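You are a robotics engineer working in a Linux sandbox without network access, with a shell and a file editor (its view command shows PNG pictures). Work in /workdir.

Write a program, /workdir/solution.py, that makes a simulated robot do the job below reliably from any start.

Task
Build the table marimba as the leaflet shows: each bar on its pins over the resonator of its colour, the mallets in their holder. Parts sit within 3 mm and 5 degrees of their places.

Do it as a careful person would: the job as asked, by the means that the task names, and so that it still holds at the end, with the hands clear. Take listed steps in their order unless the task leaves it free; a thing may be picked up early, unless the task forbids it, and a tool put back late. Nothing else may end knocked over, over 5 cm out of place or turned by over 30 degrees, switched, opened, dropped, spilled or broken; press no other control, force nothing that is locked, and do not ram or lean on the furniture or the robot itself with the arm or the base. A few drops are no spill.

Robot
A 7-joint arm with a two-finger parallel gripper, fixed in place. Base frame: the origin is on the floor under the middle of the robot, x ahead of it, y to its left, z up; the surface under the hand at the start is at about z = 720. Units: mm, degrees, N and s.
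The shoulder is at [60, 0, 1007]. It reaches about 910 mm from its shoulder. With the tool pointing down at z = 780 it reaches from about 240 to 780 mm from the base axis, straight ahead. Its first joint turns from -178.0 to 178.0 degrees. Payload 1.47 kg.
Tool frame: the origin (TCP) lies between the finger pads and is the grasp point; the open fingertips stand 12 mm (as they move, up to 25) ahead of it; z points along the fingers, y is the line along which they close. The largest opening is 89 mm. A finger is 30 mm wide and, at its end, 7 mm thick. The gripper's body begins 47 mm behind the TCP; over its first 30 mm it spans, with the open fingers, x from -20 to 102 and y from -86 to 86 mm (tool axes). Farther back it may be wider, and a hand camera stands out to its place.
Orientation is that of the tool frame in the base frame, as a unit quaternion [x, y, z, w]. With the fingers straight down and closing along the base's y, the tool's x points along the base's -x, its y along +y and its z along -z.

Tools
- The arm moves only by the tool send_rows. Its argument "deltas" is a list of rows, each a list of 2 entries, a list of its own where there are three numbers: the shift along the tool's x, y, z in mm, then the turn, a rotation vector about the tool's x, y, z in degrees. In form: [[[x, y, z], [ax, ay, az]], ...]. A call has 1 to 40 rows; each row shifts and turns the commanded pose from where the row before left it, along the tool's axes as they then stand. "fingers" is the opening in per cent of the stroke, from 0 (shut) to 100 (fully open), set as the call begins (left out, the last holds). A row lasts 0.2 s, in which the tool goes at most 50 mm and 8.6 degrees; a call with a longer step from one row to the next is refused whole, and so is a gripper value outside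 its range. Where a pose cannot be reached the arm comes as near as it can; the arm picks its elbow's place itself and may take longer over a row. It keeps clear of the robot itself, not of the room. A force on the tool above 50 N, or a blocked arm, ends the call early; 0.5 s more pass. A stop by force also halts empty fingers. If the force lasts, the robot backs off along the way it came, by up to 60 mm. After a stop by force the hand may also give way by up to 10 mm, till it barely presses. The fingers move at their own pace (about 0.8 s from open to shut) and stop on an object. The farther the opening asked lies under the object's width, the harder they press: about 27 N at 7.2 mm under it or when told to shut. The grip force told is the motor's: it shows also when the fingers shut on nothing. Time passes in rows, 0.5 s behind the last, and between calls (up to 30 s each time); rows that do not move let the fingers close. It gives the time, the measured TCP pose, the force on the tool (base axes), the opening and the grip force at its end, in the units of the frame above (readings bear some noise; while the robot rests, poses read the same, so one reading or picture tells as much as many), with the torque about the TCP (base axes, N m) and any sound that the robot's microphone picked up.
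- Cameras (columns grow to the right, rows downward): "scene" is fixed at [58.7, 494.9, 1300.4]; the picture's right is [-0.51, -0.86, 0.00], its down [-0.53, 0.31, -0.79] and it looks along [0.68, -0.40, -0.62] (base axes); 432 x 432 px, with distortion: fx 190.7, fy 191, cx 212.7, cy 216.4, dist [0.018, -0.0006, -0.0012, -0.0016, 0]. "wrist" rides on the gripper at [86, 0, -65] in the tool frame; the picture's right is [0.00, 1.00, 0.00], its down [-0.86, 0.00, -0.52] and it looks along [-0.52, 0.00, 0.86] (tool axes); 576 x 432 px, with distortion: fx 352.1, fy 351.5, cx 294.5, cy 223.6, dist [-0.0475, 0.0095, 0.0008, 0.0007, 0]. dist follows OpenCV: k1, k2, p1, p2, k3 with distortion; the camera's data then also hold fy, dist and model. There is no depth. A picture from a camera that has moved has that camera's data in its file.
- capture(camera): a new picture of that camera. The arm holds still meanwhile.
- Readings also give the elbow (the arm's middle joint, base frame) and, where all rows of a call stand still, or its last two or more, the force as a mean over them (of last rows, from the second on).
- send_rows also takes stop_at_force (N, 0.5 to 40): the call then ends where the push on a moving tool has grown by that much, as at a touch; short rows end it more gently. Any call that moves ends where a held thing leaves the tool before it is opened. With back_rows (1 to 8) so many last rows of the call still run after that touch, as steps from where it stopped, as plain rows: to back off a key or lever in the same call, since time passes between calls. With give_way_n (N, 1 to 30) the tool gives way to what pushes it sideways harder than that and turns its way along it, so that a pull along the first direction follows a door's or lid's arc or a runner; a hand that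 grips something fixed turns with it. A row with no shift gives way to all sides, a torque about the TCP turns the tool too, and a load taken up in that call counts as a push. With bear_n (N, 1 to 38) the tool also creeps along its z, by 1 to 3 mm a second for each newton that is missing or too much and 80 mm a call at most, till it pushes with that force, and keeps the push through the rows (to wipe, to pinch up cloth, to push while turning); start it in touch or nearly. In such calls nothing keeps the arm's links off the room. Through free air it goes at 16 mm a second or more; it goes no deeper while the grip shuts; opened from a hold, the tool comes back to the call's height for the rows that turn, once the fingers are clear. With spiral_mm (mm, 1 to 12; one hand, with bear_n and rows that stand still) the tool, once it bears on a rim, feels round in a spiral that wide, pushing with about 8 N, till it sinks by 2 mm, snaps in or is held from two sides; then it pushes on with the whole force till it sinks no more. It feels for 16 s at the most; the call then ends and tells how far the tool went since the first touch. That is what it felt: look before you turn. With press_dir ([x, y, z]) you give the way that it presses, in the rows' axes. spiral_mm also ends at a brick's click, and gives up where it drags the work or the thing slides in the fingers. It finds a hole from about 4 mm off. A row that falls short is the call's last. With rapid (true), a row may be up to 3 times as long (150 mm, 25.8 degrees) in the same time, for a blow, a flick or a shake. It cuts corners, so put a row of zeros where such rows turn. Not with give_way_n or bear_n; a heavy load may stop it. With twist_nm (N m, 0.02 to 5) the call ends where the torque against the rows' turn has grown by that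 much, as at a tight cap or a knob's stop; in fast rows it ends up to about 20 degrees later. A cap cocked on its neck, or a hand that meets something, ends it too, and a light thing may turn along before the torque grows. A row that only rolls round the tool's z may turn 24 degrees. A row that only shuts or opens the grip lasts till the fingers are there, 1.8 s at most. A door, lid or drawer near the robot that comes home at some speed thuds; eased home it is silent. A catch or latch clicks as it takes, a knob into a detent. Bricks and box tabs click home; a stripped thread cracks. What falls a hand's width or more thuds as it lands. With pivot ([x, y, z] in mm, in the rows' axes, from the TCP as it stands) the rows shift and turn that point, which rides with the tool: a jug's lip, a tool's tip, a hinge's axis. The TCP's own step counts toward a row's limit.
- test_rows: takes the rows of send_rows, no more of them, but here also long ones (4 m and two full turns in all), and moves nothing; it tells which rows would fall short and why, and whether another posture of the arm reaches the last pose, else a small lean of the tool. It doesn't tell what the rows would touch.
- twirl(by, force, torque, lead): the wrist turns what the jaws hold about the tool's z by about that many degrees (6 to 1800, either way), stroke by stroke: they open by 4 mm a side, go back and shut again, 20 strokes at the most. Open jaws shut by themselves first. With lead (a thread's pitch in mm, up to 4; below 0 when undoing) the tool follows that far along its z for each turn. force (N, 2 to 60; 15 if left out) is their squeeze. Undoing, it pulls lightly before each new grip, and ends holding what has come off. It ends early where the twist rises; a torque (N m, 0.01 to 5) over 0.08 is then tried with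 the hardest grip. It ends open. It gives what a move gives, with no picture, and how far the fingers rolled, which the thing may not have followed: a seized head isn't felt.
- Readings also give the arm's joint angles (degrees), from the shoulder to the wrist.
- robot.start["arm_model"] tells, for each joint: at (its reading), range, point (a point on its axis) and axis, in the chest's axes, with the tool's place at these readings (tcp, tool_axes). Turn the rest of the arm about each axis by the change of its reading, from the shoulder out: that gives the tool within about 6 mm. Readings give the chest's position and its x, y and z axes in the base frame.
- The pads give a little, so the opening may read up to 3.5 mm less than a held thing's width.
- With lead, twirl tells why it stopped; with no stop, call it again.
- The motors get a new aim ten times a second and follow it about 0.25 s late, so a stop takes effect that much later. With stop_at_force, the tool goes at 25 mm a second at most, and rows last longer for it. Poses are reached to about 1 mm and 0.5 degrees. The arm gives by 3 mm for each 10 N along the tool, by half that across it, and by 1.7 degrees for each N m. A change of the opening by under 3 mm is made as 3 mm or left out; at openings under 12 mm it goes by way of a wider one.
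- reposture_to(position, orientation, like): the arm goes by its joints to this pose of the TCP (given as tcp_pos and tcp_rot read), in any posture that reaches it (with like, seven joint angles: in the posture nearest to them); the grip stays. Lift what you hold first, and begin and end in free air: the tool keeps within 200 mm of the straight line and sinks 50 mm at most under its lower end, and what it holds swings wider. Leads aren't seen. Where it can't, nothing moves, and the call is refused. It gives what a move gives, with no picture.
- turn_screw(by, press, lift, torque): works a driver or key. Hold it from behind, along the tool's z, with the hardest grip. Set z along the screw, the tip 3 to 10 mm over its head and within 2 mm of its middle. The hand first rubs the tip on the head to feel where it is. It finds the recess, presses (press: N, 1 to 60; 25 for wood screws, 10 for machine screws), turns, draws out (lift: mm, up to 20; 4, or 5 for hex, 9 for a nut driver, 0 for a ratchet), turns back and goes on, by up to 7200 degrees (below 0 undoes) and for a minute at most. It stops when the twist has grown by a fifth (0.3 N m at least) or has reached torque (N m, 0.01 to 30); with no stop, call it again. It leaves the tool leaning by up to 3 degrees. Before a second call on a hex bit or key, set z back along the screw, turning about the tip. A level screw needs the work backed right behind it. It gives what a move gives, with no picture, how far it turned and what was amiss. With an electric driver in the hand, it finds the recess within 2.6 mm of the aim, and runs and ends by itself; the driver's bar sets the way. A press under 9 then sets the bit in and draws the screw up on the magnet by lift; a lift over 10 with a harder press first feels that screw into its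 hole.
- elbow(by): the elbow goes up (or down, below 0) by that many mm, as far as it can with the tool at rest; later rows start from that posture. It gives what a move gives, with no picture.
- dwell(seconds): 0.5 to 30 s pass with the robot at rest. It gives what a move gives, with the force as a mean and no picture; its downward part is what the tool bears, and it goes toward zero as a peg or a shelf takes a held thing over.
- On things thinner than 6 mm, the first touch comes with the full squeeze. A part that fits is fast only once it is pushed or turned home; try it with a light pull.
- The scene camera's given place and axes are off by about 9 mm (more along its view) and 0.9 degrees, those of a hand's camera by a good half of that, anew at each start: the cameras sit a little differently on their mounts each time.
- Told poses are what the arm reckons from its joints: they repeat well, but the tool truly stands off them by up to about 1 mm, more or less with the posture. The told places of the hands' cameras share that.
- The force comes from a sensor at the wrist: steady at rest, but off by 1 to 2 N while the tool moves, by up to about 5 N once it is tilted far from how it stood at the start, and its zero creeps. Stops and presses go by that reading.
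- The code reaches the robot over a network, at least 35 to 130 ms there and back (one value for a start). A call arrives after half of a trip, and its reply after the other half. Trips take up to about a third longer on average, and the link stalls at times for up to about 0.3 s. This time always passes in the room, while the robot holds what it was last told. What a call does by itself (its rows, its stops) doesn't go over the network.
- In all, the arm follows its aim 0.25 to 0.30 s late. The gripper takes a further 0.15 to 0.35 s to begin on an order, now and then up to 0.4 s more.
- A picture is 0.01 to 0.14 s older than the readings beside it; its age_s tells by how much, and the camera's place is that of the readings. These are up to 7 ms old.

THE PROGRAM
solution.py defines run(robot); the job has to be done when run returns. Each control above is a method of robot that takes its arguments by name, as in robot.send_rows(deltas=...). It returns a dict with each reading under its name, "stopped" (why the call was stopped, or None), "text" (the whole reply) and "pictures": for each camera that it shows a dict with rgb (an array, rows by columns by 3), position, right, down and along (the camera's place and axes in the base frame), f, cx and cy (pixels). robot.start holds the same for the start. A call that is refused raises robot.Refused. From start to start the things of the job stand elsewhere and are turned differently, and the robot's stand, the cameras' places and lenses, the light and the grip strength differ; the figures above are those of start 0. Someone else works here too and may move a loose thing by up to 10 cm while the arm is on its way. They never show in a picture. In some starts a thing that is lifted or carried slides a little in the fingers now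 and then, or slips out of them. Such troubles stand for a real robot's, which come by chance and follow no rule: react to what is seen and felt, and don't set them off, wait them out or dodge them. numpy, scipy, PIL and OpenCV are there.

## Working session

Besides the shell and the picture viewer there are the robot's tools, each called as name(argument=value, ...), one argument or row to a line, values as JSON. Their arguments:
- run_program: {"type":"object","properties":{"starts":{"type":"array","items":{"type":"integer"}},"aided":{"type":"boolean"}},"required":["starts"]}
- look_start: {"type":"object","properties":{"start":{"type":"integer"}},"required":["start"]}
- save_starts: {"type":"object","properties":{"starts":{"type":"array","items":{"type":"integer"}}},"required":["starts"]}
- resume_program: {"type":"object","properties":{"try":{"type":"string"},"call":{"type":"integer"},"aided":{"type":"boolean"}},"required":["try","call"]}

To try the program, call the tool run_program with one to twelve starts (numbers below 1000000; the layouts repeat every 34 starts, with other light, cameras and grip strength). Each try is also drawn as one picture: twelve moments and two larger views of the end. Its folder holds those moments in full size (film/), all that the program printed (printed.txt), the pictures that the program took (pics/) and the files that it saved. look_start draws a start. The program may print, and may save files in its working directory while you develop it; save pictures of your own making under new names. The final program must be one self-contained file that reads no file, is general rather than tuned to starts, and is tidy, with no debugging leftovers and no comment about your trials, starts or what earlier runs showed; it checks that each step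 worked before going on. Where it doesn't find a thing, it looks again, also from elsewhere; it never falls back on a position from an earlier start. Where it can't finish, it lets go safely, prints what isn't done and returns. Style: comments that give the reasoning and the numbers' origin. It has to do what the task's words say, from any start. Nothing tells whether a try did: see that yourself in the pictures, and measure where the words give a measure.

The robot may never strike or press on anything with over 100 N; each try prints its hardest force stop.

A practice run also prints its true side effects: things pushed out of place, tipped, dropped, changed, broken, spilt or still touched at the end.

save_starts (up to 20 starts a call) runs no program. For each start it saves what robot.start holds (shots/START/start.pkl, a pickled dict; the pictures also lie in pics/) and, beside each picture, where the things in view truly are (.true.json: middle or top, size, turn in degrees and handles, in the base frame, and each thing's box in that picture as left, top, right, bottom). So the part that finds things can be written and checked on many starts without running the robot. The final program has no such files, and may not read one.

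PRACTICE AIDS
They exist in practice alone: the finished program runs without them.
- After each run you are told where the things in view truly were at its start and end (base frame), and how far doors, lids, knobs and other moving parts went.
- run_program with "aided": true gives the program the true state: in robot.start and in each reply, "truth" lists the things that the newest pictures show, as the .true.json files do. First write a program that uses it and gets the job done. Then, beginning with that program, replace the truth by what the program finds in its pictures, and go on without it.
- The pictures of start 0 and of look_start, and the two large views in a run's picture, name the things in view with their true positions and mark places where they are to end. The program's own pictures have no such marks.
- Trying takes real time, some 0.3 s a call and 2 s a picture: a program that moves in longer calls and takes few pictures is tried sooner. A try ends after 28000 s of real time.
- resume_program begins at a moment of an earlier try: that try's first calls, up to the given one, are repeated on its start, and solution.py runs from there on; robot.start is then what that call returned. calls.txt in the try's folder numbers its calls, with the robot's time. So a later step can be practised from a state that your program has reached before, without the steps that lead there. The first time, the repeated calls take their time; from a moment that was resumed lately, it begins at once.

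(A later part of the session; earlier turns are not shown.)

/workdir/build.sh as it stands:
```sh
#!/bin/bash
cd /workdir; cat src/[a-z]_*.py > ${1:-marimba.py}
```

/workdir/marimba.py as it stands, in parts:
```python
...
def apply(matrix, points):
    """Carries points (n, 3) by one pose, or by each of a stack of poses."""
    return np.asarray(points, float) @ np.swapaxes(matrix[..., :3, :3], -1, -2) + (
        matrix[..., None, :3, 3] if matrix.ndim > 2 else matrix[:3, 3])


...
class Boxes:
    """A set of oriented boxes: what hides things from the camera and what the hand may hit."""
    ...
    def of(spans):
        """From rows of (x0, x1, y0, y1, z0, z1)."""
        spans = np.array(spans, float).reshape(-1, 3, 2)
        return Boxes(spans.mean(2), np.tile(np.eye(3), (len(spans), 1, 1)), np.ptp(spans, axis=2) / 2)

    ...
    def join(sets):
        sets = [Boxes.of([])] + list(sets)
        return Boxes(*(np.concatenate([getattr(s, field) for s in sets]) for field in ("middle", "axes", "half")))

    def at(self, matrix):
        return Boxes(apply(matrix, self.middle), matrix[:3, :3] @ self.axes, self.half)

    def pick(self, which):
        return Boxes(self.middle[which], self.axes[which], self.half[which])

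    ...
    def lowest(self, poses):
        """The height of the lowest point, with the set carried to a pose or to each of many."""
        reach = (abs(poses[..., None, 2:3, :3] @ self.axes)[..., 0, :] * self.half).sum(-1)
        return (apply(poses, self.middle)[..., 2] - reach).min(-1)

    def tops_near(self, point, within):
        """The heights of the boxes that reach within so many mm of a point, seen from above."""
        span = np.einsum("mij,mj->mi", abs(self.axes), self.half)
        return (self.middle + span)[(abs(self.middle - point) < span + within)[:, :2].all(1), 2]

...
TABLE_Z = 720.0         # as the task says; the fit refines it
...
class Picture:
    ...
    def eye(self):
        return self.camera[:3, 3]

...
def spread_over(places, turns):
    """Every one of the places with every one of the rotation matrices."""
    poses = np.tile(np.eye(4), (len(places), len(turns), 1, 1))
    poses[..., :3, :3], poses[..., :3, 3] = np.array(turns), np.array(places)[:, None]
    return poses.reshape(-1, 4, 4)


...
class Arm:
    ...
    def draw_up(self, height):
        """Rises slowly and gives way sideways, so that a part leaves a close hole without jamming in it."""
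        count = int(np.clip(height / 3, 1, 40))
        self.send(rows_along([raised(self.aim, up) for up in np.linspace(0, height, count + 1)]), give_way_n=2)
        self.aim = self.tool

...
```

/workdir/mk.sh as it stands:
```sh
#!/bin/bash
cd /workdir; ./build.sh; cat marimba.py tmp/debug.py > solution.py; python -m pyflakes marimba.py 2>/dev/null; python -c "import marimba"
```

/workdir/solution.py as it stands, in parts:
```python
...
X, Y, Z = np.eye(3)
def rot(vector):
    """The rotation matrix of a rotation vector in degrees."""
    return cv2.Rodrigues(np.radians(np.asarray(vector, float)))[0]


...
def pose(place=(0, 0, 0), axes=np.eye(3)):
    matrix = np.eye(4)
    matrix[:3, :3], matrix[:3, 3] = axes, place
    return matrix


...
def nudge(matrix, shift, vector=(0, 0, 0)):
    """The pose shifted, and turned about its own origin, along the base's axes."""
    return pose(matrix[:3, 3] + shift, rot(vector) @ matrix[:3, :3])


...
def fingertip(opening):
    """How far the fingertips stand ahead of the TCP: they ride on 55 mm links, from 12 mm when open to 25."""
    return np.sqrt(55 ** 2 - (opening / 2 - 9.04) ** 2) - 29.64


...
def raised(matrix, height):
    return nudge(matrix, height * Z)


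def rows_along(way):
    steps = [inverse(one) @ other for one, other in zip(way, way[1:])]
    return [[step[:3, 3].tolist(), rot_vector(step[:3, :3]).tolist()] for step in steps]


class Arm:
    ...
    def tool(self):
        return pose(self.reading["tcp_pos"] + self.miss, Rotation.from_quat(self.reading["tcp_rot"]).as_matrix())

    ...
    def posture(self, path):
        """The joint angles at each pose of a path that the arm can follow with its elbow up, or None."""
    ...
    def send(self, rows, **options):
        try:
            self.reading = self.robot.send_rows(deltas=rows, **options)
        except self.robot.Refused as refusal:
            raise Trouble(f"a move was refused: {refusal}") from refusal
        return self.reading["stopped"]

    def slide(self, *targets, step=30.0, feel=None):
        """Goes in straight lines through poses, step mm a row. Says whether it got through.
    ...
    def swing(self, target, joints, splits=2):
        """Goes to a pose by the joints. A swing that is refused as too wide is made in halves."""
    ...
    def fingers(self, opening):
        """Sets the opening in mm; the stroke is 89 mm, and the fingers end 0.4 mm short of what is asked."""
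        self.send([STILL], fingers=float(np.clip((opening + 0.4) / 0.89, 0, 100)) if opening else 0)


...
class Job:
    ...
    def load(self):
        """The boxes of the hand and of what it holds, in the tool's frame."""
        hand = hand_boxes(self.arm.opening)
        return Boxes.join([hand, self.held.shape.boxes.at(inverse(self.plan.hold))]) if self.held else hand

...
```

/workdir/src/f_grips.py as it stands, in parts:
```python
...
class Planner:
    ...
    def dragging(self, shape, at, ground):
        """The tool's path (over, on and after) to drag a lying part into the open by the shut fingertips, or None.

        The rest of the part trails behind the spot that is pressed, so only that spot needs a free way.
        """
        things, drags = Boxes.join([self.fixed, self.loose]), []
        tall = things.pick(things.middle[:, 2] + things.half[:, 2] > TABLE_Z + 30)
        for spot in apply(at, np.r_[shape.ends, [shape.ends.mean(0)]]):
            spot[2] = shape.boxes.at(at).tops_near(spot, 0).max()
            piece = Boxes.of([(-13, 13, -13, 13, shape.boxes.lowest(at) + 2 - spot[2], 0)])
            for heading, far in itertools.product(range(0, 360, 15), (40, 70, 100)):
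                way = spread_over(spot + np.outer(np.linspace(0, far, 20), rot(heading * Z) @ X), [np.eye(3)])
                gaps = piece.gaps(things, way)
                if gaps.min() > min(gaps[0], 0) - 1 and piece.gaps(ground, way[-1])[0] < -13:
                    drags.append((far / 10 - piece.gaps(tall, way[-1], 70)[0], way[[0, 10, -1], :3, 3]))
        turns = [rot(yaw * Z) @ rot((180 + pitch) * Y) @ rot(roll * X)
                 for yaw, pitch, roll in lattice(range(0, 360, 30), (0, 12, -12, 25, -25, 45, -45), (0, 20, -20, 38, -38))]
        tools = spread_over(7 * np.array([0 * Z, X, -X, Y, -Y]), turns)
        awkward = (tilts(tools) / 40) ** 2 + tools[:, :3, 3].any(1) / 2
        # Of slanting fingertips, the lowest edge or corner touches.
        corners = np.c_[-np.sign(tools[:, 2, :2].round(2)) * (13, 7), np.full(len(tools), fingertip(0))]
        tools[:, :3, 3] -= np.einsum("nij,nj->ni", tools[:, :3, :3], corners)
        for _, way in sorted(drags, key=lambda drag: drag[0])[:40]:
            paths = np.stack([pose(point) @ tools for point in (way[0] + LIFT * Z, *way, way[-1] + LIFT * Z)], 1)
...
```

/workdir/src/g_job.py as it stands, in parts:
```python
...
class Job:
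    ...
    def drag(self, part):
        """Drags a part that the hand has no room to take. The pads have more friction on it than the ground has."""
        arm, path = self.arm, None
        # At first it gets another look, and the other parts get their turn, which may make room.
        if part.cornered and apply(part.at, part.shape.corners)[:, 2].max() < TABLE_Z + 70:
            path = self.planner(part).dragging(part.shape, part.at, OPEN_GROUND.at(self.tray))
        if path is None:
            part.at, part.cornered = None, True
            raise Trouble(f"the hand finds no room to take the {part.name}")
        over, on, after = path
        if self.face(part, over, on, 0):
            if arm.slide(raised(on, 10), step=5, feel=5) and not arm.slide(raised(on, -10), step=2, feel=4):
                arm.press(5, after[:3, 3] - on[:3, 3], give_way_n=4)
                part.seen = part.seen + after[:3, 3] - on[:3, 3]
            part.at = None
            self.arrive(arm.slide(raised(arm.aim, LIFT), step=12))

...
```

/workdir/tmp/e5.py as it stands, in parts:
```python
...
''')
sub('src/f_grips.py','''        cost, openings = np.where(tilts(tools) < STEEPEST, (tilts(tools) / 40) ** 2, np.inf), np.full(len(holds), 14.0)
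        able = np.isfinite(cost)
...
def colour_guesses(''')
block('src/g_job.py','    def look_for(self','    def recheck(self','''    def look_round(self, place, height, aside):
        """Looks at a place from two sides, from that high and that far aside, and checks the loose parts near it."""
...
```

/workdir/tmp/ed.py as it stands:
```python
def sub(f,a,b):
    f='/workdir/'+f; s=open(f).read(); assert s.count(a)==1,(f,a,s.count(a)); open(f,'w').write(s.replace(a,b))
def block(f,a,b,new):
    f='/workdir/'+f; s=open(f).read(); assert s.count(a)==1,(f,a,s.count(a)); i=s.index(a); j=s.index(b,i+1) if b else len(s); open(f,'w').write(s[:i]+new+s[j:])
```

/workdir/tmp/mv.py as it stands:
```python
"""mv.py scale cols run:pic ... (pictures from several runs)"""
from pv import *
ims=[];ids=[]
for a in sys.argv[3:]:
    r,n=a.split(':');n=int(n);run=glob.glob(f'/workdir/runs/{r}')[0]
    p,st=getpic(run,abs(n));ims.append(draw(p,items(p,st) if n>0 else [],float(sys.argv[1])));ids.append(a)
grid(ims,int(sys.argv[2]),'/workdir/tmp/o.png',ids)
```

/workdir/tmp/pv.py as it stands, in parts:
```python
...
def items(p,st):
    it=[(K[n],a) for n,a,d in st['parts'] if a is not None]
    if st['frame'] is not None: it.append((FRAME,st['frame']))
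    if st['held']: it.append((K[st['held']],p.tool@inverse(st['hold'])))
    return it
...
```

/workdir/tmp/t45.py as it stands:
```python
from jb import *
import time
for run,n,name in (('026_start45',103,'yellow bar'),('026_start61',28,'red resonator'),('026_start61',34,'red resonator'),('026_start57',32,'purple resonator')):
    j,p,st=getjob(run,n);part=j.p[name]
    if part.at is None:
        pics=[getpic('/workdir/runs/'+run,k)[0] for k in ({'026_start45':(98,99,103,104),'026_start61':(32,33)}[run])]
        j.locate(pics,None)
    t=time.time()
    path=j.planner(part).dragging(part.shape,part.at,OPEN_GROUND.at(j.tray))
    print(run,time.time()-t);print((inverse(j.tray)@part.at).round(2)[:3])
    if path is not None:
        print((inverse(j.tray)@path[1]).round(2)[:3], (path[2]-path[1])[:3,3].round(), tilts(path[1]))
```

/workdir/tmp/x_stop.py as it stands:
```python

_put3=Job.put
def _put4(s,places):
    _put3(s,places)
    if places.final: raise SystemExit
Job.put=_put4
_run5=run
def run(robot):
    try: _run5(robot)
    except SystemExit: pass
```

```bash
cd /workdir && grep -v "sits \|REFUSED\|swing" runs/028_start61/log.txt | cut -c1-190 | sed -n '8,80p'
```

```text
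[290]   pic 5 lag [ 0.29 -0.61  0.37 -0.14 -0.03  0.03] q [-27. -42.  -1. 145.  28.  82. -92.]
[294]   pic 6 lag [ 0.31 -0.47  0.43  0.03 -0.02  0.04] q [-21. -17.   1. 126.   5.  66.  68.]
[296]   pic 7 lag [ 0.6   1.09  0.08 -0.04 -0.16 -0.12] q [-36.  -7.  -1. 117. -13.  52.  40.]
[300]   pic 8 lag [-0.42 -0.19 -0.5   0.01 -0.13  0.2 ] q [-54. -26.  -3. 134.  32.  54. -73.]
[300]   located; missing []
[300] RED RESONATOR [453. 215. 746.] NO PLAN
[300]   ! approach the hand finds no room to take the red resonator
[307]   pic 9 lag [-0.3   0.5   0.01 -0.1  -0.21 -0.07] q [ 28. -40.   0. 147. -18.  49. -26.]
[311]   pic 10 lag [ 0.06  0.1   0.4  -0.15 -0.08  0.11] q [ -14.  -25.   -2.  132.   23.   75. -160.]
[315]   pic 11 lag [-0.32 -0.31 -0.11 -0.14  0.06 -0.11] q [-32. -37.   0. 142.  18.  54.  23.]
[318]   pic 12 lag [ 0.1   0.43 -0.37 -0.04 -0.09  0.35] q [ 36. -27.   2. 138. -26.  59. 102.]
[323]   pic 13 lag [ 0.39 -0.34  0.08 -0.03 -0.05  0.24] q [ 23. -29.  -2. 140.  24.  56. -93.]
[323]   located; missing []
[323] RED RESONATOR [452. 215. 746.] NO PLAN
[329]   pic 14 lag [ 0.08 -0.36  0.16 -0.13  0.    0.09] q [ 32.  31.   2.  98. -24.  68. -44.]
[340]   PRESS (array([86.6, 50. ,  0. ]),) {'give_way_n': 4} [629.24 276.02 748.3 ] F [-0.9, -0.3, 3.3]
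[349]   pic 15 lag [ 0.27  0.35  0.08 -0.2  -0.08  0.09] q [ 38.  -8.  -2. 121. -28.  57. 101.]
[354]   pic 16 lag [-0.2  -0.11 -0.16 -0.23  0.2   0.06] q [ 26.  -9.  -3. 123.  25.  53. -93.]
[354]   located; missing []
[354] RED RESONATOR [455. 211. 746.] NO PLAN
[359]   pic 17 lag [ 0.17 -0.23 -0.41 -0.17 -0.    0.11] q [ 30.  25.  -1. 106. -12.  55. -54.]
[370]   PRESS (array([86.6, 50. ,  0. ]),) {'give_way_n': 4} [630.44 272.12 746.8 ] F [-0.8, -1.0, 3.6]
[379]   pic 18 lag [ 0.19 -0.51 -0.05  0.04 -0.26  0.22] q [ 36.  -8.  -1. 121. -27.  56. 101.]
[383]   pic 19 lag [ 0.07 -0.18 -0.63 -0.05 -0.13  0.28] q [ 25.  -9.  -3. 123.  26.  53. -94.]
[383]   located; missing []
[383] RED RESONATOR [457. 211. 746.] cost 25.2 w14/20 tilt 30/30 drop 0 final False hold [-41.36 -15.79  -6.75]
[390]   pic 20 lag [ 0.53  0.06 -0.32 -0.01 -0.07 -0.12] q [ 43.  24.   1. 105. -24.  73. -42.]
[390] RED RESONATOR [457. 211. 746.] NO PLAN
[394]   pic 21 lag [ 0.34 -0.09  0.15 -0.32 -0.05 -0.01] q [ 29.  26.  -0. 106. -13.  55. -53.]
[405]   PRESS (array([86.6, 50. ,  0. ]),) {'give_way_n': 4} [633.06 273.2  746.9 ] F [-1.2, -0.8, 4.3]
[412]   pic 22 lag [ 0.03 -0.19 -0.28 -0.1  -0.33  0.19] q [ 36.  -7.  -0. 121. -27.  56. 101.]
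[417]   pic 23 lag [ 0.43 -0.32 -0.02 -0.1   0.14 -0.08] q [ 24.  -8.  -2. 122.  26.  53. -94.]
[417]   located; missing []
[417] RED RESONATOR [457. 210. 746.] cost 22.7 w14/28 tilt 30/30 drop 0 final False hold [-41.36 -15.79  -6.75]
[424]   pic 24 lag [-0.03 -0.28 -0.11 -0.07 -0.09 -0.07] q [ 42.  24.   2. 105. -25.  72. -43.]
[424]   approach: moved [ 0.73 -0.03  0.    0.   -0.    0.28]
[431]   took: width 13.9 27.8 F [0.7, 0.5, 0.0]
[438]   pic 25 lag [-0.45 -0.1  -0.23 -0.19 -0.12  0.08] q [  54.   36.   -2.   99.  -42.   28. -107.]
[438]   held: change [ 0.43 -0.18  0.37  0.06  0.21  0.17] edges 0.87 paint 0.60 n 81
[444]   lowered [-0.54  0.35  0.78 -0.03  0.11 -0.19] F [0.4, 0.7, 1.2] T [-0.03, 0.09, -0.1]
[447]   pic 26 lag [-0.62 -0.15 -0.13 -0.09  0.02 -0.05] q [  54.   33.   -2.  100.  -40.   30. -110.]
[447] RED RESONATOR [514. 496. 737.] cost 7.0 w32/46 tilt 38/50 drop 0 final True hold [-14.59   0.    15.38]
[454]   pic 27 lag [ 0.05 -0.45  0.67 -0.16  0.02  0.11] q [  29.   38.    6.   97.   50.   43. -107.]
[454]   approach: moved [ 0.26 -0.97  0.   -0.   -0.   -0.06]
[462]   took: width 32.0 28.0 F [0.2, 0.1, -0.4]
[466]   pic 28 lag [ 0.47 -0.14  0.12 -0.03  0.04 -0.02] q [ 42.  16.  -1.  90. -37. 108. -49.]
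[466]   held: change [ 0.55  0.05  0.53 -0.22 -0.16  0.21] edges 0.93 paint 0.97 n 68
[468]   pic 29 lag [ 0.05 -0.76  0.24 -0.1  -0.29  0.03] q [ 41.  18.  -0.  99. -36.  99. -43.]
[468]   held: change [ 0.02 -0.08  0.01 -0.04 -0.04  0.06] edges 0.92 paint 0.93 n 68
[476]   lowered [-0.62 -0.31  7.16  0.24 -0.02 -0.14] F [0.7, 0.4, 0.5] T [0.01, 0.05, -0.1]
[479]   PRESS () {'give_way_n': 2} [472.86 165.26 880.1 ] F [0.2, 1.9, 3.2]
[479]   NOT IN [-2.52  0.49  6.06  0.24 -0.17 -0.07]
[488]   pic 30 lag [ 0.22  0.68 -0.38 -0.3  -0.16  0.2 ] q [ 41.  16.   1.  90. -37. 109. -49.]
[488]   held: change [ 0.   -0.    0.   -0.01 -0.04  0.01] edges 0.94 paint 0.96 n 68
[490]   pic 31 lag [-0.19  0.1  -0.49 -0.33 -0.2   0.19] q [ 40.  19.   2.  99. -36.  99. -42.]
[490]   held: change [ 0.02  0.01 -0.03  0.   -0.02 -0.01] edges 0.93 paint 0.99 n 68
[497]   lowered [-0.36 -0.07  7.05 -0.25 -0.18  0.08] F [0.2, 0.4, 2.7] T [0.1, 0.08, -0.11]
[500]   PRESS () {'give_way_n': 2} [473.46 164.97 880.8 ] F [-0.4, 1.6, 4.0]
[513]   stop: stopped in row 10: it sank and bears again, or is held from two sides; the commanded pose is now the measured one F [1.1, 0.8, 2.0] T [0.05, 0.09, -0.09] w 32.0
[513]   PRESS () {'spiral_mm': 3} [473.66 164.97 874.6 ] F [1.1, 0.8, 2.0]
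[516]   pic 32 lag [ 0.52 -0.05  0.07  0.11 -0.02  0.03] q [ 39.  20.   3. 102. -36.  95. -40.]
```

```bash
cd /workdir && export OMP_NUM_THREADS=1 OPENBLAS_NUM_THREADS=1; ./mk.sh; cat >> solution.py <<'EOF'

def run(robot):
    j=Job(robot);arm=j.arm
    def truth():
        r=robot.capture(camera="scene")
        return {t['name']:t for t in r['truth']} if isinstance(r['truth'],list) else r['truth']
    T=truth()
    for k,t in T.items():
        if 'bar' in k or 'reson' in k: print(k,t.get('middle'),t.get('turn'),t.get('size'))
    lying=[k for k,t in T.items() if 'bar' in k and t['middle'][2]<728]+[k for k,t in T.items() if 'reson' in k and t['middle'][2]<742]
    print(lying)
    arm.fingers(0)
    for k in lying[:3]:
      for (pitch,roll,force),sh in zip(((0,0,8),(25,0,8),(0,25,8),(0,0,3)),(1,-1,1,-1)):
        t=truth()[k];m=np.array(t['middle'],float)
        top=m+(6 if 'bar' in k else 14)*Z
        R=rot((180+pitch)*Y)@rot(roll*X)@rot(180*Z)
        corner=np.r_[-np.sign(R[2,:2].round(2))*(13,7),fingertip(0)]
        on=pose(top-R@corner,R)
        hi=raised(on,230)
        arm.swing(hi,arm.posture([hi])[0]);arm.slide(raised(on,10),step=30);arm.slide(raised(on,-10),step=2,feel=3)
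        z=arm.tool[2,3]-on[2,3]
        way=[nudge(arm.aim,s*sh*25*X) for s in np.linspace(0,1,11)]
        arm.send(rows_along(way),bear_n=force,press_dir=(-Z@arm.aim[:3,:3]).tolist());F=arm.reading['force'];d=arm.tool[:3,3]-on[:3,3];arm.aim=arm.tool
        arm.slide(raised(on,230))
        print(k,pitch,roll,force,'touch',round(z,1),'tool',d.round(1),F,'part',np.array(truth()[k]['middle'])-m)
EOF
python - <<'EOF'
import json,glob
for s in range(0,34):
    f=glob.glob(f'/workdir/shots/{s}/pics/*scene*.true.json')
    if not f: continue
    T=json.load(open(f[0]));T=T if isinstance(T,list) else T.get('things',T)
    if s==0: print(str(T)[:400])
    try: print(s,[(t['name'][:10],t['middle'][:2]) for t in T if 'middle' in t and (('bar' in t['name'] and t['middle'][2]<728) or ('reson' in t['name'] and t['middle'][2]<742))])
    except Exception as e: print(e);break
    if s>8: break
EOF
```

```text
[{'name': 'red resonator', 'centre': [713.0, 320.0, 743.0], 'size': [32.0, 32.0, 105.0], 'yaw': -8.0, 'tilt': 88, 'foot_top_z': [725.0, 762.0], 'box': [162, 219, 187, 232]}, {'name': 'red marimba bar', 'centre': [493.0, -300.0, 742.0], 'size': [28.0, 172.0, 12.0], 'yaw': -90.0, 'tilt': 0, 'foot_top_z': [736.0, 748.0], 'box': [294, 199, 328, 220]}, {'name': 'orange resonator', 'centre': [640.0, -24
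0 []
1 []
2 []
3 []
4 []
5 []
6 []
7 []
8 []
9 []
```

```bash
cd /workdir && export OMP_NUM_THREADS=1 OPENBLAS_NUM_THREADS=1; sed -i "s/\['middle'\]/['centre']/g; s/t.get('middle')/t.get('centre')/" solution.py; sed -i "/if 'bar' in k or 'reson' in k: print/s/print(.*/pass/" solution.py; python - <<'EOF'
import json,glob
for s in range(0,34):
    f=glob.glob(f'/workdir/shots/{s}/pics/*scene*.true.json')
    T=json.load(open(f[0]))
    print(s,[(t['name'][:10],t['centre'][:2]) for t in T if 'centre' in t and (('bar' in t['name'] and t['centre'][2]<728) or ('reson' in t['name'] and t['centre'][2]<742))])
    if s>10: break
EOF
```

```text
0 []
1 []
2 []
3 []
4 []
5 []
6 []
7 []
8 []
9 []
10 []
11 []
```

```bash
cd /workdir && python - <<'EOF'
import json,glob
for s in range(0,34):
    f=glob.glob(f'/workdir/shots/{s}/pics/*scene*.true.json')
    T=json.load(open(f[0]))
    l=[(t['name'][:10],t['centre'],t['yaw']) for t in T if 'centre' in t and (('bar' in t['name'] and t['centre'][2]<730) or ('reson' in t['name'] and t['tilt']>70 and t['centre'][2]<745))]
    if len(l)>1: print(s,l)
EOF
```

```text
(no output)
```

```bash
cd /workdir && python - <<'EOF'
import json,glob
for s in range(0,8):
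    f=glob.glob(f'/workdir/shots/{s}/pics/*scene*.true.json')
    T=json.load(open(f[0]))
    print(s,[(t['name'][:9],t['centre'],t['tilt']) for t in T if 'centre' in t and (('bar' in t['name'] and t['centre'][2]<740) or ('reson' in t['name'] and t['tilt']>60))], len(T))
EOF
```

```text
0 [] 2
1 [] 2
2 [] 2
3 [] 2
4 [] 2
5 [] 2
6 [] 2
7 [] 2
```

```bash
cd /workdir && python - <<'EOF'
import json,glob
for s in range(0,14):
    f=glob.glob(f'/workdir/shots/{s}/pics/*scene*.true.json')
    T=json.load(open(f[0]));T=T['things']
    print(s,[(t['name'][:9],t['centre'],t['tilt']) for t in T if 'centre' in t and (('bar' in t['name'] and t['centre'][2]<740) or ('reson' in t['name'] and t['tilt']>60))])
EOF
```

```text
0 [('red reson', [713.0, 320.0, 743.0], 88), ('teal mari', [414.0, 454.0, 737.0], 10)]
1 [('red reson', [639.0, 258.0, 743.0], 93), ('yellow ma', [402.0, 439.0, 726.0], 0)]
2 [('red reson', [686.0, 303.0, 742.0], 96), ('yellow ma', [370.0, 404.0, 738.0], 8), ('teal mari', [543.0, 489.0, 731.0], 7)]
3 [('red reson', [627.0, 314.0, 742.0], 90), ('yellow re', [597.0, 505.0, 734.0], 87), ('yellow ma', [492.0, 464.0, 734.0], 6), ('teal mari', [381.0, 467.0, 732.0], 16)]
4 [('red reson', [631.0, 327.0, 743.0], 88), ('yellow ma', [511.0, 480.0, 726.0], 0), ('teal mari', [370.0, 482.0, 736.0], 9), ('blue mari', [366.0, -389.0, 735.0], 0)]
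5 [('red reson', [673.0, 346.0, 742.0], 90), ('yellow re', [586.0, 555.0, 734.0], 87), ('teal mari', [403.0, 532.0, 732.0], 7), ('blue mari', [353.0, -306.0, 736.0], 8)]
6 [('yellow ma', [286.0, 432.0, 736.0], 8), ('teal mari', [372.0, 435.0, 735.0], 18), ('blue mari', [308.0, -439.0, 739.0], 17)]
7 [('teal mari', [312.0, 464.0, 737.0], 8)]
8 [('red reson', [704.0, 297.0, 746.0], 91), ('yellow ma', [400.0, 424.0, 735.0], 0)]
9 [('red reson', [661.0, 290.0, 743.0], 88), ('blue mari', [373.0, -379.0, 735.0], 0)]
10 [('red reson', [669.0, 221.0, 743.0], 88), ('yellow ma', [346.0, 380.0, 735.0], 0)]
11 [('orange ma', [277.0, 305.0, 730.0], 20), ('yellow re', [587.0, 461.0, 734.0], 87), ('teal mari', [454.0, 396.0, 739.0], 17)]
12 [('red reson', [668.0, 240.0, 743.0], 88), ('yellow ma', [457.0, 436.0, 726.0], 0), ('teal mari', [371.0, 342.0, 739.0], 8)]
13 [('red reson', [673.0, 253.0, 742.0], 90), ('teal mari', [460.0, 418.0, 737.0], 9), ('blue mari', [355.0, -407.0, 736.0], 8)]
```

```bash
cd /workdir && export OMP_NUM_THREADS=1 OPENBLAS_NUM_THREADS=1; ./mk.sh; cat >> solution.py <<'EOF'

def run(robot):
    j=Job(robot);arm=j.arm
    def truth():
        r=robot.capture(camera="scene")['truth']
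        r=r['things'] if isinstance(r,dict) else r
        return {t['name']:t for t in r}
    arm.fingers(0)
    for k in ('yellow marimba bar',):
      for (pitch,roll,force,yaw),sh in zip(((0,0,8,180),(25,0,8,180),(0,25,8,180),(0,0,3,180),(0,0,15,180),(0,0,8,90),(10,10,8,180)),(1,-1,1,-1,1,-1,1)):
        t=truth()[k];m=np.array(t['centre'],float)
        top=m+(6 if 'bar' in k else 14)*Z
        R=rot((180-pitch)*Y)@rot(roll*X)@rot(yaw*Z)
        corner=np.r_[-np.sign(R[2,:2].round(2))*(13,7),fingertip(0)]
        on=pose(top-R@corner,R)
        hi=raised(on,230)
        arm.swing(hi,arm.posture([hi])[0]);arm.slide(raised(on,10),step=30);arm.slide(raised(on,-10),step=2,feel=3)
        z=arm.tool[2,3]-on[2,3]
        way=[nudge(arm.aim,s*sh*20*rot((t['yaw']+90)*Z)@X) for s in np.linspace(0,1,11)]
        arm.send(rows_along(way),bear_n=force,press_dir=(-Z@arm.aim[:3,:3]).tolist());F=arm.reading['force'];d=arm.tool[:3,3]-on[:3,3];arm.aim=arm.tool
        arm.slide(raised(on,230))
        print(k,pitch,roll,force,yaw,'touch',round(z,1),'tool',d.round(1),F,'part',np.array(truth()[k]['centre'])-m)
EOF
```

```text
(no output)
```

run_program(
  starts=[4],
  aided=true,
)

```text
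start 4: the program crashed; ended at 28 s after 16 calls; force stops 0; side effects: none; picture: runs/029_start4/film.png
truly, at the start (base frame, mm): red resonator middle [631.0, 327.0, 743.0], turned -159.0 degrees; red marimba bar middle [393.0, -300.0, 742.0], turned -90.0 degrees; orange resonator middle [540.0, -245.0, 777.0], turned -90.0 degrees; orange marimba bar middle [393.0, 255.0, 742.0], turned -90.0 degrees; yellow resonator middle [632.0, 452.0, 773.0], turned -79.0 degrees; yellow marimba bar middle [511.0, 480.0, 726.0], turned 93.0 degrees; green resonator middle [615.0, -373.0, 769.0], turned -20.0 degrees; green marimba bar middle [393.0, -245.0, 742.0], turned -90.0 degrees; teal resonator middle [626.0, 236.0, 765.0], turned 121.0 degrees; teal marimba bar middle [370.0, 482.0, 736.0], turned 142.0 degrees; blue resonator middle [609.0, -293.0, 761.0], turned 6.0 degrees; blue marimba bar middle [366.0, -389.0, 735.0], turned 141.0 degrees; purple resonator middle [618.0, 399.0, 757.0], turned -17.0 degrees; purple marimba bar middle [403.0, 373.0, 742.0], turned 109.0 degrees; inlaid front panel middle [401.0, 10.0, 753.0], turned -90.0 degrees; pin rail middle [357.0, 10.0, 745.0], turned -90.0 degrees
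truly, at the end (base frame, mm): red resonator middle [631.0, 327.0, 743.0], turned -159.0 degrees; red marimba bar middle [393.0, -300.0, 742.0], turned -90.0 degrees; orange resonator middle [540.0, -245.0, 777.0], turned -90.0 degrees; orange marimba bar middle [393.0, 255.0, 742.0], turned -90.0 degrees; yellow resonator middle [632.0, 452.0, 773.0], turned -79.0 degrees; yellow marimba bar middle [513.0, 481.0, 726.0], turned 93.0 degrees; green resonator middle [615.0, -373.0, 769.0], turned -20.0 degrees; green marimba bar middle [393.0, -245.0, 742.0], turned -90.0 degrees; teal resonator middle [626.0, 236.0, 765.0], turned 121.0 degrees; teal marimba bar middle [370.0, 482.0, 736.0], turned 142.0 degrees; blue resonator middle [609.0, -293.0, 761.0], turned 6.0 degrees; blue marimba bar middle [366.0, -389.0, 735.0], turned 141.0 degrees; purple resonator middle [618.0, 399.0, 757.0], turned -17.0 degrees; purple marimba bar middle [403.0, 373.0, 742.0], turned 109.0 degrees; inlaid front panel middle [401.0, 10.0, 753.0], turned -90.0 degrees; pin rail middle [357.0, 10.0, 745.0], turned -90.0 degrees
yellow marimba bar 0 0 8 180 touch -0.2 tool [-14.9   0.3  -0.1] [3.7, 0.4, 8.2] part [-17.   0.   0.]
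yellow marimba bar 25 0 8 180 touch 0.7 tool [20.2  2.2  0.7] [-2.4, -1.6, 8.7] part [19.  1.  0.]
Traceback (most recent call last):
  File "solution.py", line 2158, in run
    arm.swing(hi,arm.posture([hi])[0]);arm.slide(raised(on,10),step=30);arm.slide(raised(on,-10),step=2,feel=3)
                 ~~~~~~~~~~~~~~~~~^^^
TypeError: 'NoneType' object is not subscriptable
```

```bash
cd /workdir && export OMP_NUM_THREADS=1 OPENBLAS_NUM_THREADS=1; cat > tmp/e1.py <<'EOF'
from ed import *
sub('src/f_grips.py','''        for spot in apply(at, np.r_[shape.ends, [shape.ends.mean(0)]]):
''','''        for spot in apply(at, 0.6 * np.r_[shape.ends, [shape.ends.mean(0)]] + 0.4 * shape.ends.mean(0)):    # an end would tip
''')
EOF
cd tmp && python e1.py && cd .. && ./mk.sh; cd tmp; python t45.py; cd ..;  python tmp/mv.py 1.0 2 028_start61:14 028_start61:17
```

```text
026_start45 0.7725119590759277
[[  1.     0.04   0.01 -92.33]
 [ -0.03   0.95  -0.32 210.38]
 [ -0.02   0.31   0.95  21.14]]
[[  -0.49    0.87    0.1  -114.15]
 [   0.85    0.5    -0.18  204.59]
 [  -0.21    0.     -0.98   59.56]] [-68. -18.   0.] 11.999999999999988
026_start61 0.3194704055786133
[[  0.07   0.02  -1.   -19.5 ]
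 [  0.    -1.    -0.02 193.24]
 [ -1.     0.    -0.07  26.05]]
[[  1.    -0.     0.    54.22]
 [ -0.    -0.79  -0.62 204.12]
 [  0.     0.62  -0.79  68.52]] [71. 71.  0.] 38.00000000000001
026_start61 0.46704936027526855
[[ -0.04   0.07  -1.   -22.62]
 [ -0.    -1.    -0.07 199.91]
 [ -1.    -0.     0.04  25.75]]
[[  0.     1.     0.    51.04]
 [  0.91  -0.    -0.42 210.56]
 [ -0.42   0.    -0.91  66.02]] [87. 50.  0.] 25.000000000000004
026_start57 0.9656915664672852
[[  0.03  -0.95   0.32 103.86]
 [  0.1    0.32   0.94 532.64]
 [ -0.99  -0.     0.11  17.7 ]]
[[ -0.5    0.81   0.3   91.01]
 [  0.87   0.47   0.17 498.29]
 [ -0.     0.34  -0.94  54.7 ]] [ 28. -28.   0.] 19.999999999999993
```

View /workdir/tmp/o.png

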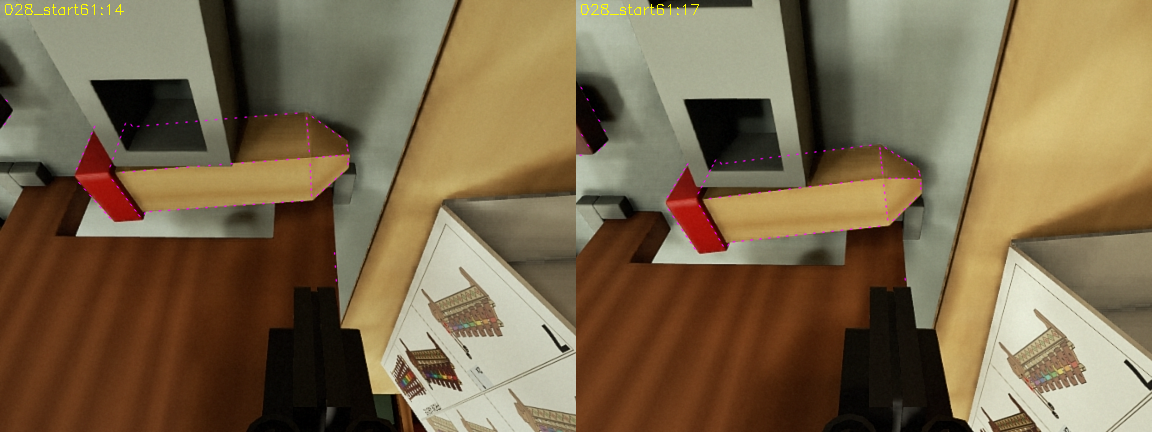

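```bash
cd /workdir && export OMP_NUM_THREADS=1 OPENBLAS_NUM_THREADS=1; cat > tmp/e1.py <<'EOF'
from ed import *
block('src/f_grips.py','''        The rest of the part trails behind the spot''','''        turns = [rot(yaw * Z) @ rot((180 + pitch)''','''        The spot that is pressed needs a free way; the rest can trail round a corner, but is better off without.
        """
        things, drags = Boxes.join([self.fixed, self.loose]), []
        tall = things.pick(things.middle[:, 2] + things.half[:, 2] > TABLE_Z + 30)
        middle = shape.ends.mean(0)
        for spot in apply(at, middle + 0.6 * np.r_[shape.ends - middle, [0 * Z]]):      # pressed at an end, it would tip
            spot[2] = shape.boxes.at(at).tops_near(spot, 0).max()
            piece = Boxes.of([(-13, 13, -13, 13, shape.boxes.lowest(at) + 2 - spot[2], 0)])
            for heading, far in itertools.product(range(0, 360, 15), (40, 70, 100)):
                shifts = spread_over(np.outer(np.linspace(0, far, 21), rot(heading * Z) @ X), [np.eye(3)])
                way = shifts @ pose(spot)
                gaps, whole = piece.gaps(things, way), shape.boxes.gaps(things, shifts @ raised(at, 2), 0)
                if gaps.min() > min(gaps[0], 0) - 1 and piece.gaps(ground, way[-1])[0] < -13:
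                    room = shape.boxes.gaps(tall, shifts[-1] @ at, 30)[0] + piece.gaps(tall, way[-1], 70)[0]
                    drags.append((far / 10 + 3 * (whole[0] - whole.min()) - room, way[::10, :3, 3]))
''')
sub('src/g_job.py','give_way_n=4','give_way_n=2')
EOF
cd tmp && python e1.py && cd .. && ./mk.sh; cd tmp; python t45.py; cd ..;python tmp/res.py 026_start61 34 tmp/x_stop.py
```

```text
026_start45 0.7537765502929688
[[  1.     0.04   0.01 -92.33]
 [ -0.03   0.95  -0.32 210.38]
 [ -0.02   0.31   0.95  21.14]]
[[  0.     1.     0.   -92.35]
 [  0.91  -0.    -0.42 209.02]
 [ -0.42   0.    -0.91  60.59]] [-100.    0.    0.] 25.000000000000004
026_start61 0.3836250305175781
[[  0.07   0.02  -1.   -19.5 ]
 [  0.    -1.    -0.02 193.24]
 [ -1.     0.    -0.07  26.05]]
[[  1.    -0.     0.    54.22]
 [ -0.    -0.79  -0.62 204.12]
 [  0.     0.62  -0.79  68.52]] [97. 26.  0.] 38.00000000000001
026_start61 0.5214557647705078
[[ -0.04   0.07  -1.   -22.62]
 [ -0.    -1.    -0.07 199.91]
 [ -1.    -0.     0.04  25.75]]
[[  0.     1.     0.    51.04]
 [  0.91  -0.    -0.42 210.56]
 [ -0.42   0.    -0.91  66.02]] [97. 26.  0.] 25.000000000000004
026_start57 0.9899084568023682
[[  0.03  -0.95   0.32 103.86]
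 [  0.1    0.32   0.94 532.64]
 [ -0.99  -0.     0.11  17.7 ]]
[[ -0.5    0.81   0.3   91.01]
 [  0.87   0.47   0.17 498.29]
 [ -0.     0.34  -0.94  54.7 ]] [ 28. -28.   0.] 19.999999999999993
026_start61 call 150
```

resume_program(
  try="026_start61",
  call=150,
)

```text
start 61: the program ran to its end; ended at 415 s after 88 calls; force stops 0; side effects: none; picture: runs/030_start61/film.png
truly, at the start (base frame, mm): red resonator middle [507.0, 209.0, 748.0], turned 1.0 degrees; red marimba bar middle [343.0, -300.0, 742.0], turned -90.0 degrees; orange resonator middle [542.0, -250.0, 777.0], turned -129.0 degrees; orange marimba bar middle [343.0, 255.0, 742.0], turned -90.0 degrees; yellow resonator middle [568.0, 431.0, 773.0], turned 172.0 degrees; yellow marimba bar middle [335.0, 490.0, 726.0], turned -101.0 degrees; green resonator middle [449.0, -365.0, 769.0], turned 43.0 degrees; green marimba bar middle [343.0, -245.0, 742.0], turned -90.0 degrees; teal resonator middle [553.0, 284.0, 765.0], turned -7.0 degrees; teal marimba bar middle [343.0, 420.0, 742.0], turned -90.0 degrees; blue resonator middle [534.0, -325.0, 761.0], turned -179.0 degrees; blue marimba bar middle [343.0, -355.0, 742.0], turned -90.0 degrees; purple resonator middle [490.0, 365.0, 757.0], turned -90.0 degrees; purple marimba bar middle [292.0, 345.0, 742.0], turned -110.0 degrees; inlaid front panel middle [351.0, 10.0, 753.0], turned -90.0 degrees; pin rail middle [307.0, 10.0, 745.0], turned -90.0 degrees
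truly, at the end (base frame, mm): red resonator middle [475.0, 149.0, 805.0], turned -90.0 degrees; red marimba bar middle [343.0, -300.0, 742.0], turned -90.0 degrees; orange resonator middle [476.0, 105.0, 809.0], turned -90.0 degrees; orange marimba bar middle [343.0, 255.0, 742.0], turned -90.0 degrees; yellow resonator middle [476.0, 60.0, 813.0], turned -180.0 degrees; yellow marimba bar middle [335.0, 490.0, 726.0], turned -101.0 degrees; green resonator middle [475.0, 15.0, 817.0], turned -90.0 degrees; green marimba bar middle [343.0, -245.0, 742.0], turned -90.0 degrees; teal resonator middle [476.0, -30.0, 821.0], turned -90.0 degrees; teal marimba bar middle [343.0, 420.0, 742.0], turned -90.0 degrees; blue resonator middle [476.0, -75.0, 825.0], turned 90.0 degrees; blue marimba bar middle [343.0, -355.0, 742.0], turned -90.0 degrees; purple resonator middle [476.0, -120.0, 829.0], turned 180.0 degrees; purple marimba bar middle [292.0, 345.0, 742.0], turned -110.0 degrees; inlaid front panel middle [351.0, 10.0, 753.0], turned -90.0 degrees; pin rail middle [307.0, 10.0, 745.0], turned -90.0 degrees
red resonator: the hand finds no room to take the red resonator
```

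```bash
cd /workdir && grep -v "sits \|REFUSED\|swing\|pic " runs/030_start61/log.txt | cut -c1-190 | sed -n '1,50p'; python tmp/res.py 026_start45 95 tmp/x_stop.py
```

```text
[281]   ! travel there is no free way
[281]   ! travel there is no free way
[281]   ! travel there is no free way
[299]   located; missing []
[299] RED RESONATOR [453. 215. 746.] NO PLAN
[299]   ! approach the hand finds no room to take the red resonator
[323]   located; missing []
[323] RED RESONATOR [452. 215. 746.] NO PLAN
[340]   PRESS (array([96.59, 25.88,  0.  ]),) {'give_way_n': 2} [623.46 250.78 748.2 ] F [-0.2, 0.1, 4.1]
[353]   located; missing []
[353] RED RESONATOR [463. 214. 775.] cost 18.6 w14/28 tilt 24/30 drop 0 final False hold [-37.86 -21.86  -6.75]
[360]   approach: moved [ 0.07  0.21  0.29  0.08 -0.27 -0.12]
[367]   took: width 13.9 28.4 F [0.8, -0.3, -0.4]
[372]   held: change [ 2.29 -0.47  0.46  0.8   2.93  0.12] edges 0.91 paint 0.96 n 85
[374]   held: change [ 0.02  0.02 -0.06  0.04  0.01 -0.01] edges 0.88 paint 0.99 n 85
[379]   lowered [ 0.2  -0.08  0.79  0.08 -0.12 -0.27] F [0.3, 0.1, 0.6] T [-0.04, 0.07, -0.08]
[382] RED RESONATOR [515. 495. 737.] cost 7.1 w32/46 tilt 38/50 drop 0 final True hold [-14.59   0.    15.38]
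[390]   approach: moved [ 0.23 -0.83  0.   -0.    0.   -0.01]
[397]   took: width 32.0 27.9 F [0.8, 0.1, -0.6]
[402]   held: change [ 0.39  0.01  0.22 -0.12 -0.09  0.13] edges 0.93 paint 0.98 n 68
[404]   held: change [ 0.   -0.06 -0.05 -0.03 -0.01  0.04] edges 0.94 paint 0.99 n 68
[412]   lowered [-0.46  0.18  0.77 -0.03  0.05  0.07] F [0.6, 1.4, 0.9] T [0.09, 0.06, -0.08]
026_start45 call 404
```

```bash
cd /workdir && sed -i 's/far \/ 10 + 3 \* (whole/far \/ 10 + 10 * (whole/' src/f_grips.py && ./mk.sh && cd tmp && python t45.py | grep "\]\] \[" ; cd ..; python tmp/res.py 026_start45 95 tmp/x_stop.py
```

```text
 [ -0.42   0.    -0.91  60.59]] [-100.    0.    0.] 25.000000000000004
 [  0.     0.62  -0.79  68.52]] [97. 26.  0.] 38.00000000000001
 [ -0.42   0.    -0.91  66.02]] [70.  0.  0.] 25.000000000000004
 [ -0.     0.34  -0.94  54.7 ]] [ 28. -28.   0.] 19.999999999999993
026_start45 call 404
```

resume_program(
  try="026_start45",
  call=404,
)

```text
start 45: the program ran to its end; ended at 1289 s after 336 calls; force stops 1, the hardest at 50 N; side effects: none; picture: runs/031_start45/film.png
truly, at the start (base frame, mm): red resonator middle [540.0, 260.0, 781.0], turned -90.0 degrees; red marimba bar middle [393.0, -350.0, 742.0], turned -90.0 degrees; orange resonator middle [591.0, -342.0, 777.0], turned -57.0 degrees; orange marimba bar middle [277.0, 305.0, 730.0], turned 177.0 degrees; yellow resonator middle [587.0, 461.0, 734.0], turned 168.0 degrees; yellow marimba bar middle [433.0, 176.0, 740.0], turned -92.0 degrees; green resonator middle [611.0, -281.0, 769.0], turned -162.0 degrees; green marimba bar middle [393.0, -295.0, 742.0], turned -90.0 degrees; teal resonator middle [617.0, 220.0, 765.0], turned 172.0 degrees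; teal marimba bar middle [454.0, 396.0, 739.0], turned 56.0 degrees; blue resonator middle [591.0, -437.0, 761.0], turned 71.0 degrees; blue marimba bar middle [377.0, -433.0, 740.0], turned 39.0 degrees; purple resonator middle [624.0, 375.0, 757.0], turned 111.0 degrees; purple marimba bar middle [367.0, 264.0, 740.0], turned 36.0 degrees; inlaid front panel middle [401.0, -40.0, 753.0], turned -90.0 degrees; pin rail middle [357.0, -40.0, 745.0], turned -90.0 degrees
truly, at the end (base frame, mm): red resonator middle [525.0, 100.0, 805.0], turned 0.0 degrees; red marimba bar middle [526.0, 101.0, 870.0], turned -90.0 degrees; orange resonator middle [525.0, 55.0, 809.0], turned 90.0 degrees; orange marimba bar middle [525.0, 55.0, 870.0], turned 90.0 degrees; yellow resonator middle [524.0, 10.0, 813.0], turned -180.0 degrees; yellow marimba bar middle [392.0, 169.0, 738.0], turned -90.0 degrees; green resonator middle [524.0, -35.0, 817.0], turned -90.0 degrees; green marimba bar middle [525.0, -34.0, 870.0], turned -90.0 degrees; teal resonator middle [525.0, -80.0, 821.0], turned 90.0 degrees; teal marimba bar middle [453.0, 397.0, 739.0], turned 50.0 degrees; blue resonator middle [525.0, -125.0, 825.0], turned -90.0 degrees; blue marimba bar middle [377.0, -433.0, 740.0], turned 39.0 degrees; purple resonator middle [525.0, -170.0, 829.0], turned 0.0 degrees; purple marimba bar middle [366.0, 264.0, 740.0], turned 36.0 degrees; inlaid front panel middle [459.0, -36.0, 820.0], turned -90.0 degrees; pin rail middle [565.0, -36.0, 866.0], turned 87.0 degrees
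yellow bar: the hand finds no room to take the yellow bar
yellow bar: the yellow bar is not where it seemed to be
yellow bar: there is no free way
yellow bar: the yellow bar is not where it seemed to be
yellow bar: the yellow bar is not where it seemed to be
yellow bar: there is no free way
Stopped: a step of the leaflet could not be finished
Not done: yellow bar, teal bar, blue bar, purple bar, mallet, mallet
```

```bash
cd /workdir && grep -v "REFUSED\|swing\|pic " runs/031_start45/log.txt | cut -c1-190 | sed -n '1,50p'
```

```text
[701]   ! travel there is no free way
[721]   ! travel there is no free way
[721]   ! travel there is no free way
[734]   located; missing []
[734] YELLOW BAR [432. 176. 740.] NO PLAN
[734]   ! approach the hand finds no room to take the yellow bar
[748]   sits red bar 3 edges 0.94 n 332 [ 1.24  0.38  0.07 -0.    0.02 -0.05]
[748]   sits orange bar 3 edges 0.97 n 314 [ 0.94  0.32  0.1   0.01  0.06 -0.02]
[748]   sits green bar 3 edges 0.97 n 302 [ 0.22  0.3   0.03  0.    0.02 -0.13]
[755]   located; missing []
[755] YELLOW BAR [431. 176. 740.] NO PLAN
[770]   stop: stopped in row 14: the force on the tool passed its limit at 50 N (the readings are from after the stop); the commanded pose is now the measured one F [-1.9, 0.1, 0.8] T [-0.04
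[770]   PRESS (array([-100.,    0.,    0.]),) {'give_way_n': 2} [383.69 174.92 771.7 ] F [-1.9, 0.1, 0.8]
[781]   located; missing []
[781] YELLOW BAR [431. 175. 738.] NO PLAN
[797]   PRESS (array([-100.,    0.,    0.]),) {'give_way_n': 2} [331.32 173.   763.  ] F [-1.5, 0.0, 0.5]
[808]   located; missing []
[808] YELLOW BAR [429. 174. 737.] NO PLAN
[824]   PRESS (array([-100.,    0.,    0.]),) {'give_way_n': 2} [329.41 171.9  762.3 ] F [-1.4, -0.3, 0.6]
[835]   located; missing []
[835] YELLOW BAR [429. 173. 737.] NO PLAN
[851]   PRESS (array([-100.,    0.,    0.]),) {'give_way_n': 2} [329.09 169.98 761.5 ] F [-1.4, 0.0, 0.3]
[862]   located; missing []
[862] YELLOW BAR [429. 173. 737.] NO PLAN
[878]   PRESS (array([-100.,    0.,    0.]),) {'give_way_n': 2} [329.29 170.49 762.7 ] F [-1.6, -0.1, 0.3]
[880]   ! approach the yellow bar is not where it seemed to be
[891]   sits red bar 3 edges 0.96 n 333 [ 1.24  0.31  0.06  0.    0.06 -0.1 ]
[891]   sits orange bar 3 edges 0.97 n 331 [0.99 0.19 0.09 0.01 0.04 0.02]
[891]   sits green bar 3 edges 0.97 n 233 [ 0.27  0.17  0.05  0.   -0.03 -0.12]
[898]   located; missing []
[898] YELLOW BAR [429. 171. 737.] cost 15.5 w28/42 tilt 42/40 drop 0 final True hold [31.24 -0.   26.67]
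[906]   approach: moved [-0.73 -3.61  0.21  3.45  0.21 -0.39]
[913]   took: width 27.9 28.2 F [-1.5, -0.5, 0.6]
[913]   ! travel there is no free way
[913]   ! line_up there is no free way
[913]   ! put there is no free way
[913]   ! travel there is no free way
[931]   sits red bar 3 edges 0.96 n 328 [ 1.19  0.18  0.16 -0.01  0.06 -0.05]
[931]   sits orange bar 3 edges 0.95 n 319 [ 0.96  0.15  0.18  0.    0.07 -0.03]
[931]   sits green bar 3 edges 0.98 n 292 [ 0.25  0.18  0.16  0.    0.03 -0.14]
[939]   located; missing []
[939] YELLOW BAR [429. 171. 738.] NO PLAN
[959]   PRESS (array([-100.,    0.,    0.]),) {'give_way_n': 2} [355.29 177.68 764.4 ] F [0.2, 0.0, 3.3]
[968]   located; missing []
[968] YELLOW BAR [428. 171. 738.] NO PLAN
[987]   PRESS (array([-100.,    0.,    0.]),) {'give_way_n': 2} [355.19 176.37 766.8 ] F [0.3, -1.6, 3.3]
[996]   located; missing []
[996] YELLOW BAR [426. 171. 738.] NO PLAN
[1014]   PRESS (array([-100.,    0.,    0.]),) {'give_way_n': 2} [352.88 175.66 766.8 ] F [0.3, -2.0, 3.6]
[1025]   located; missing []
```

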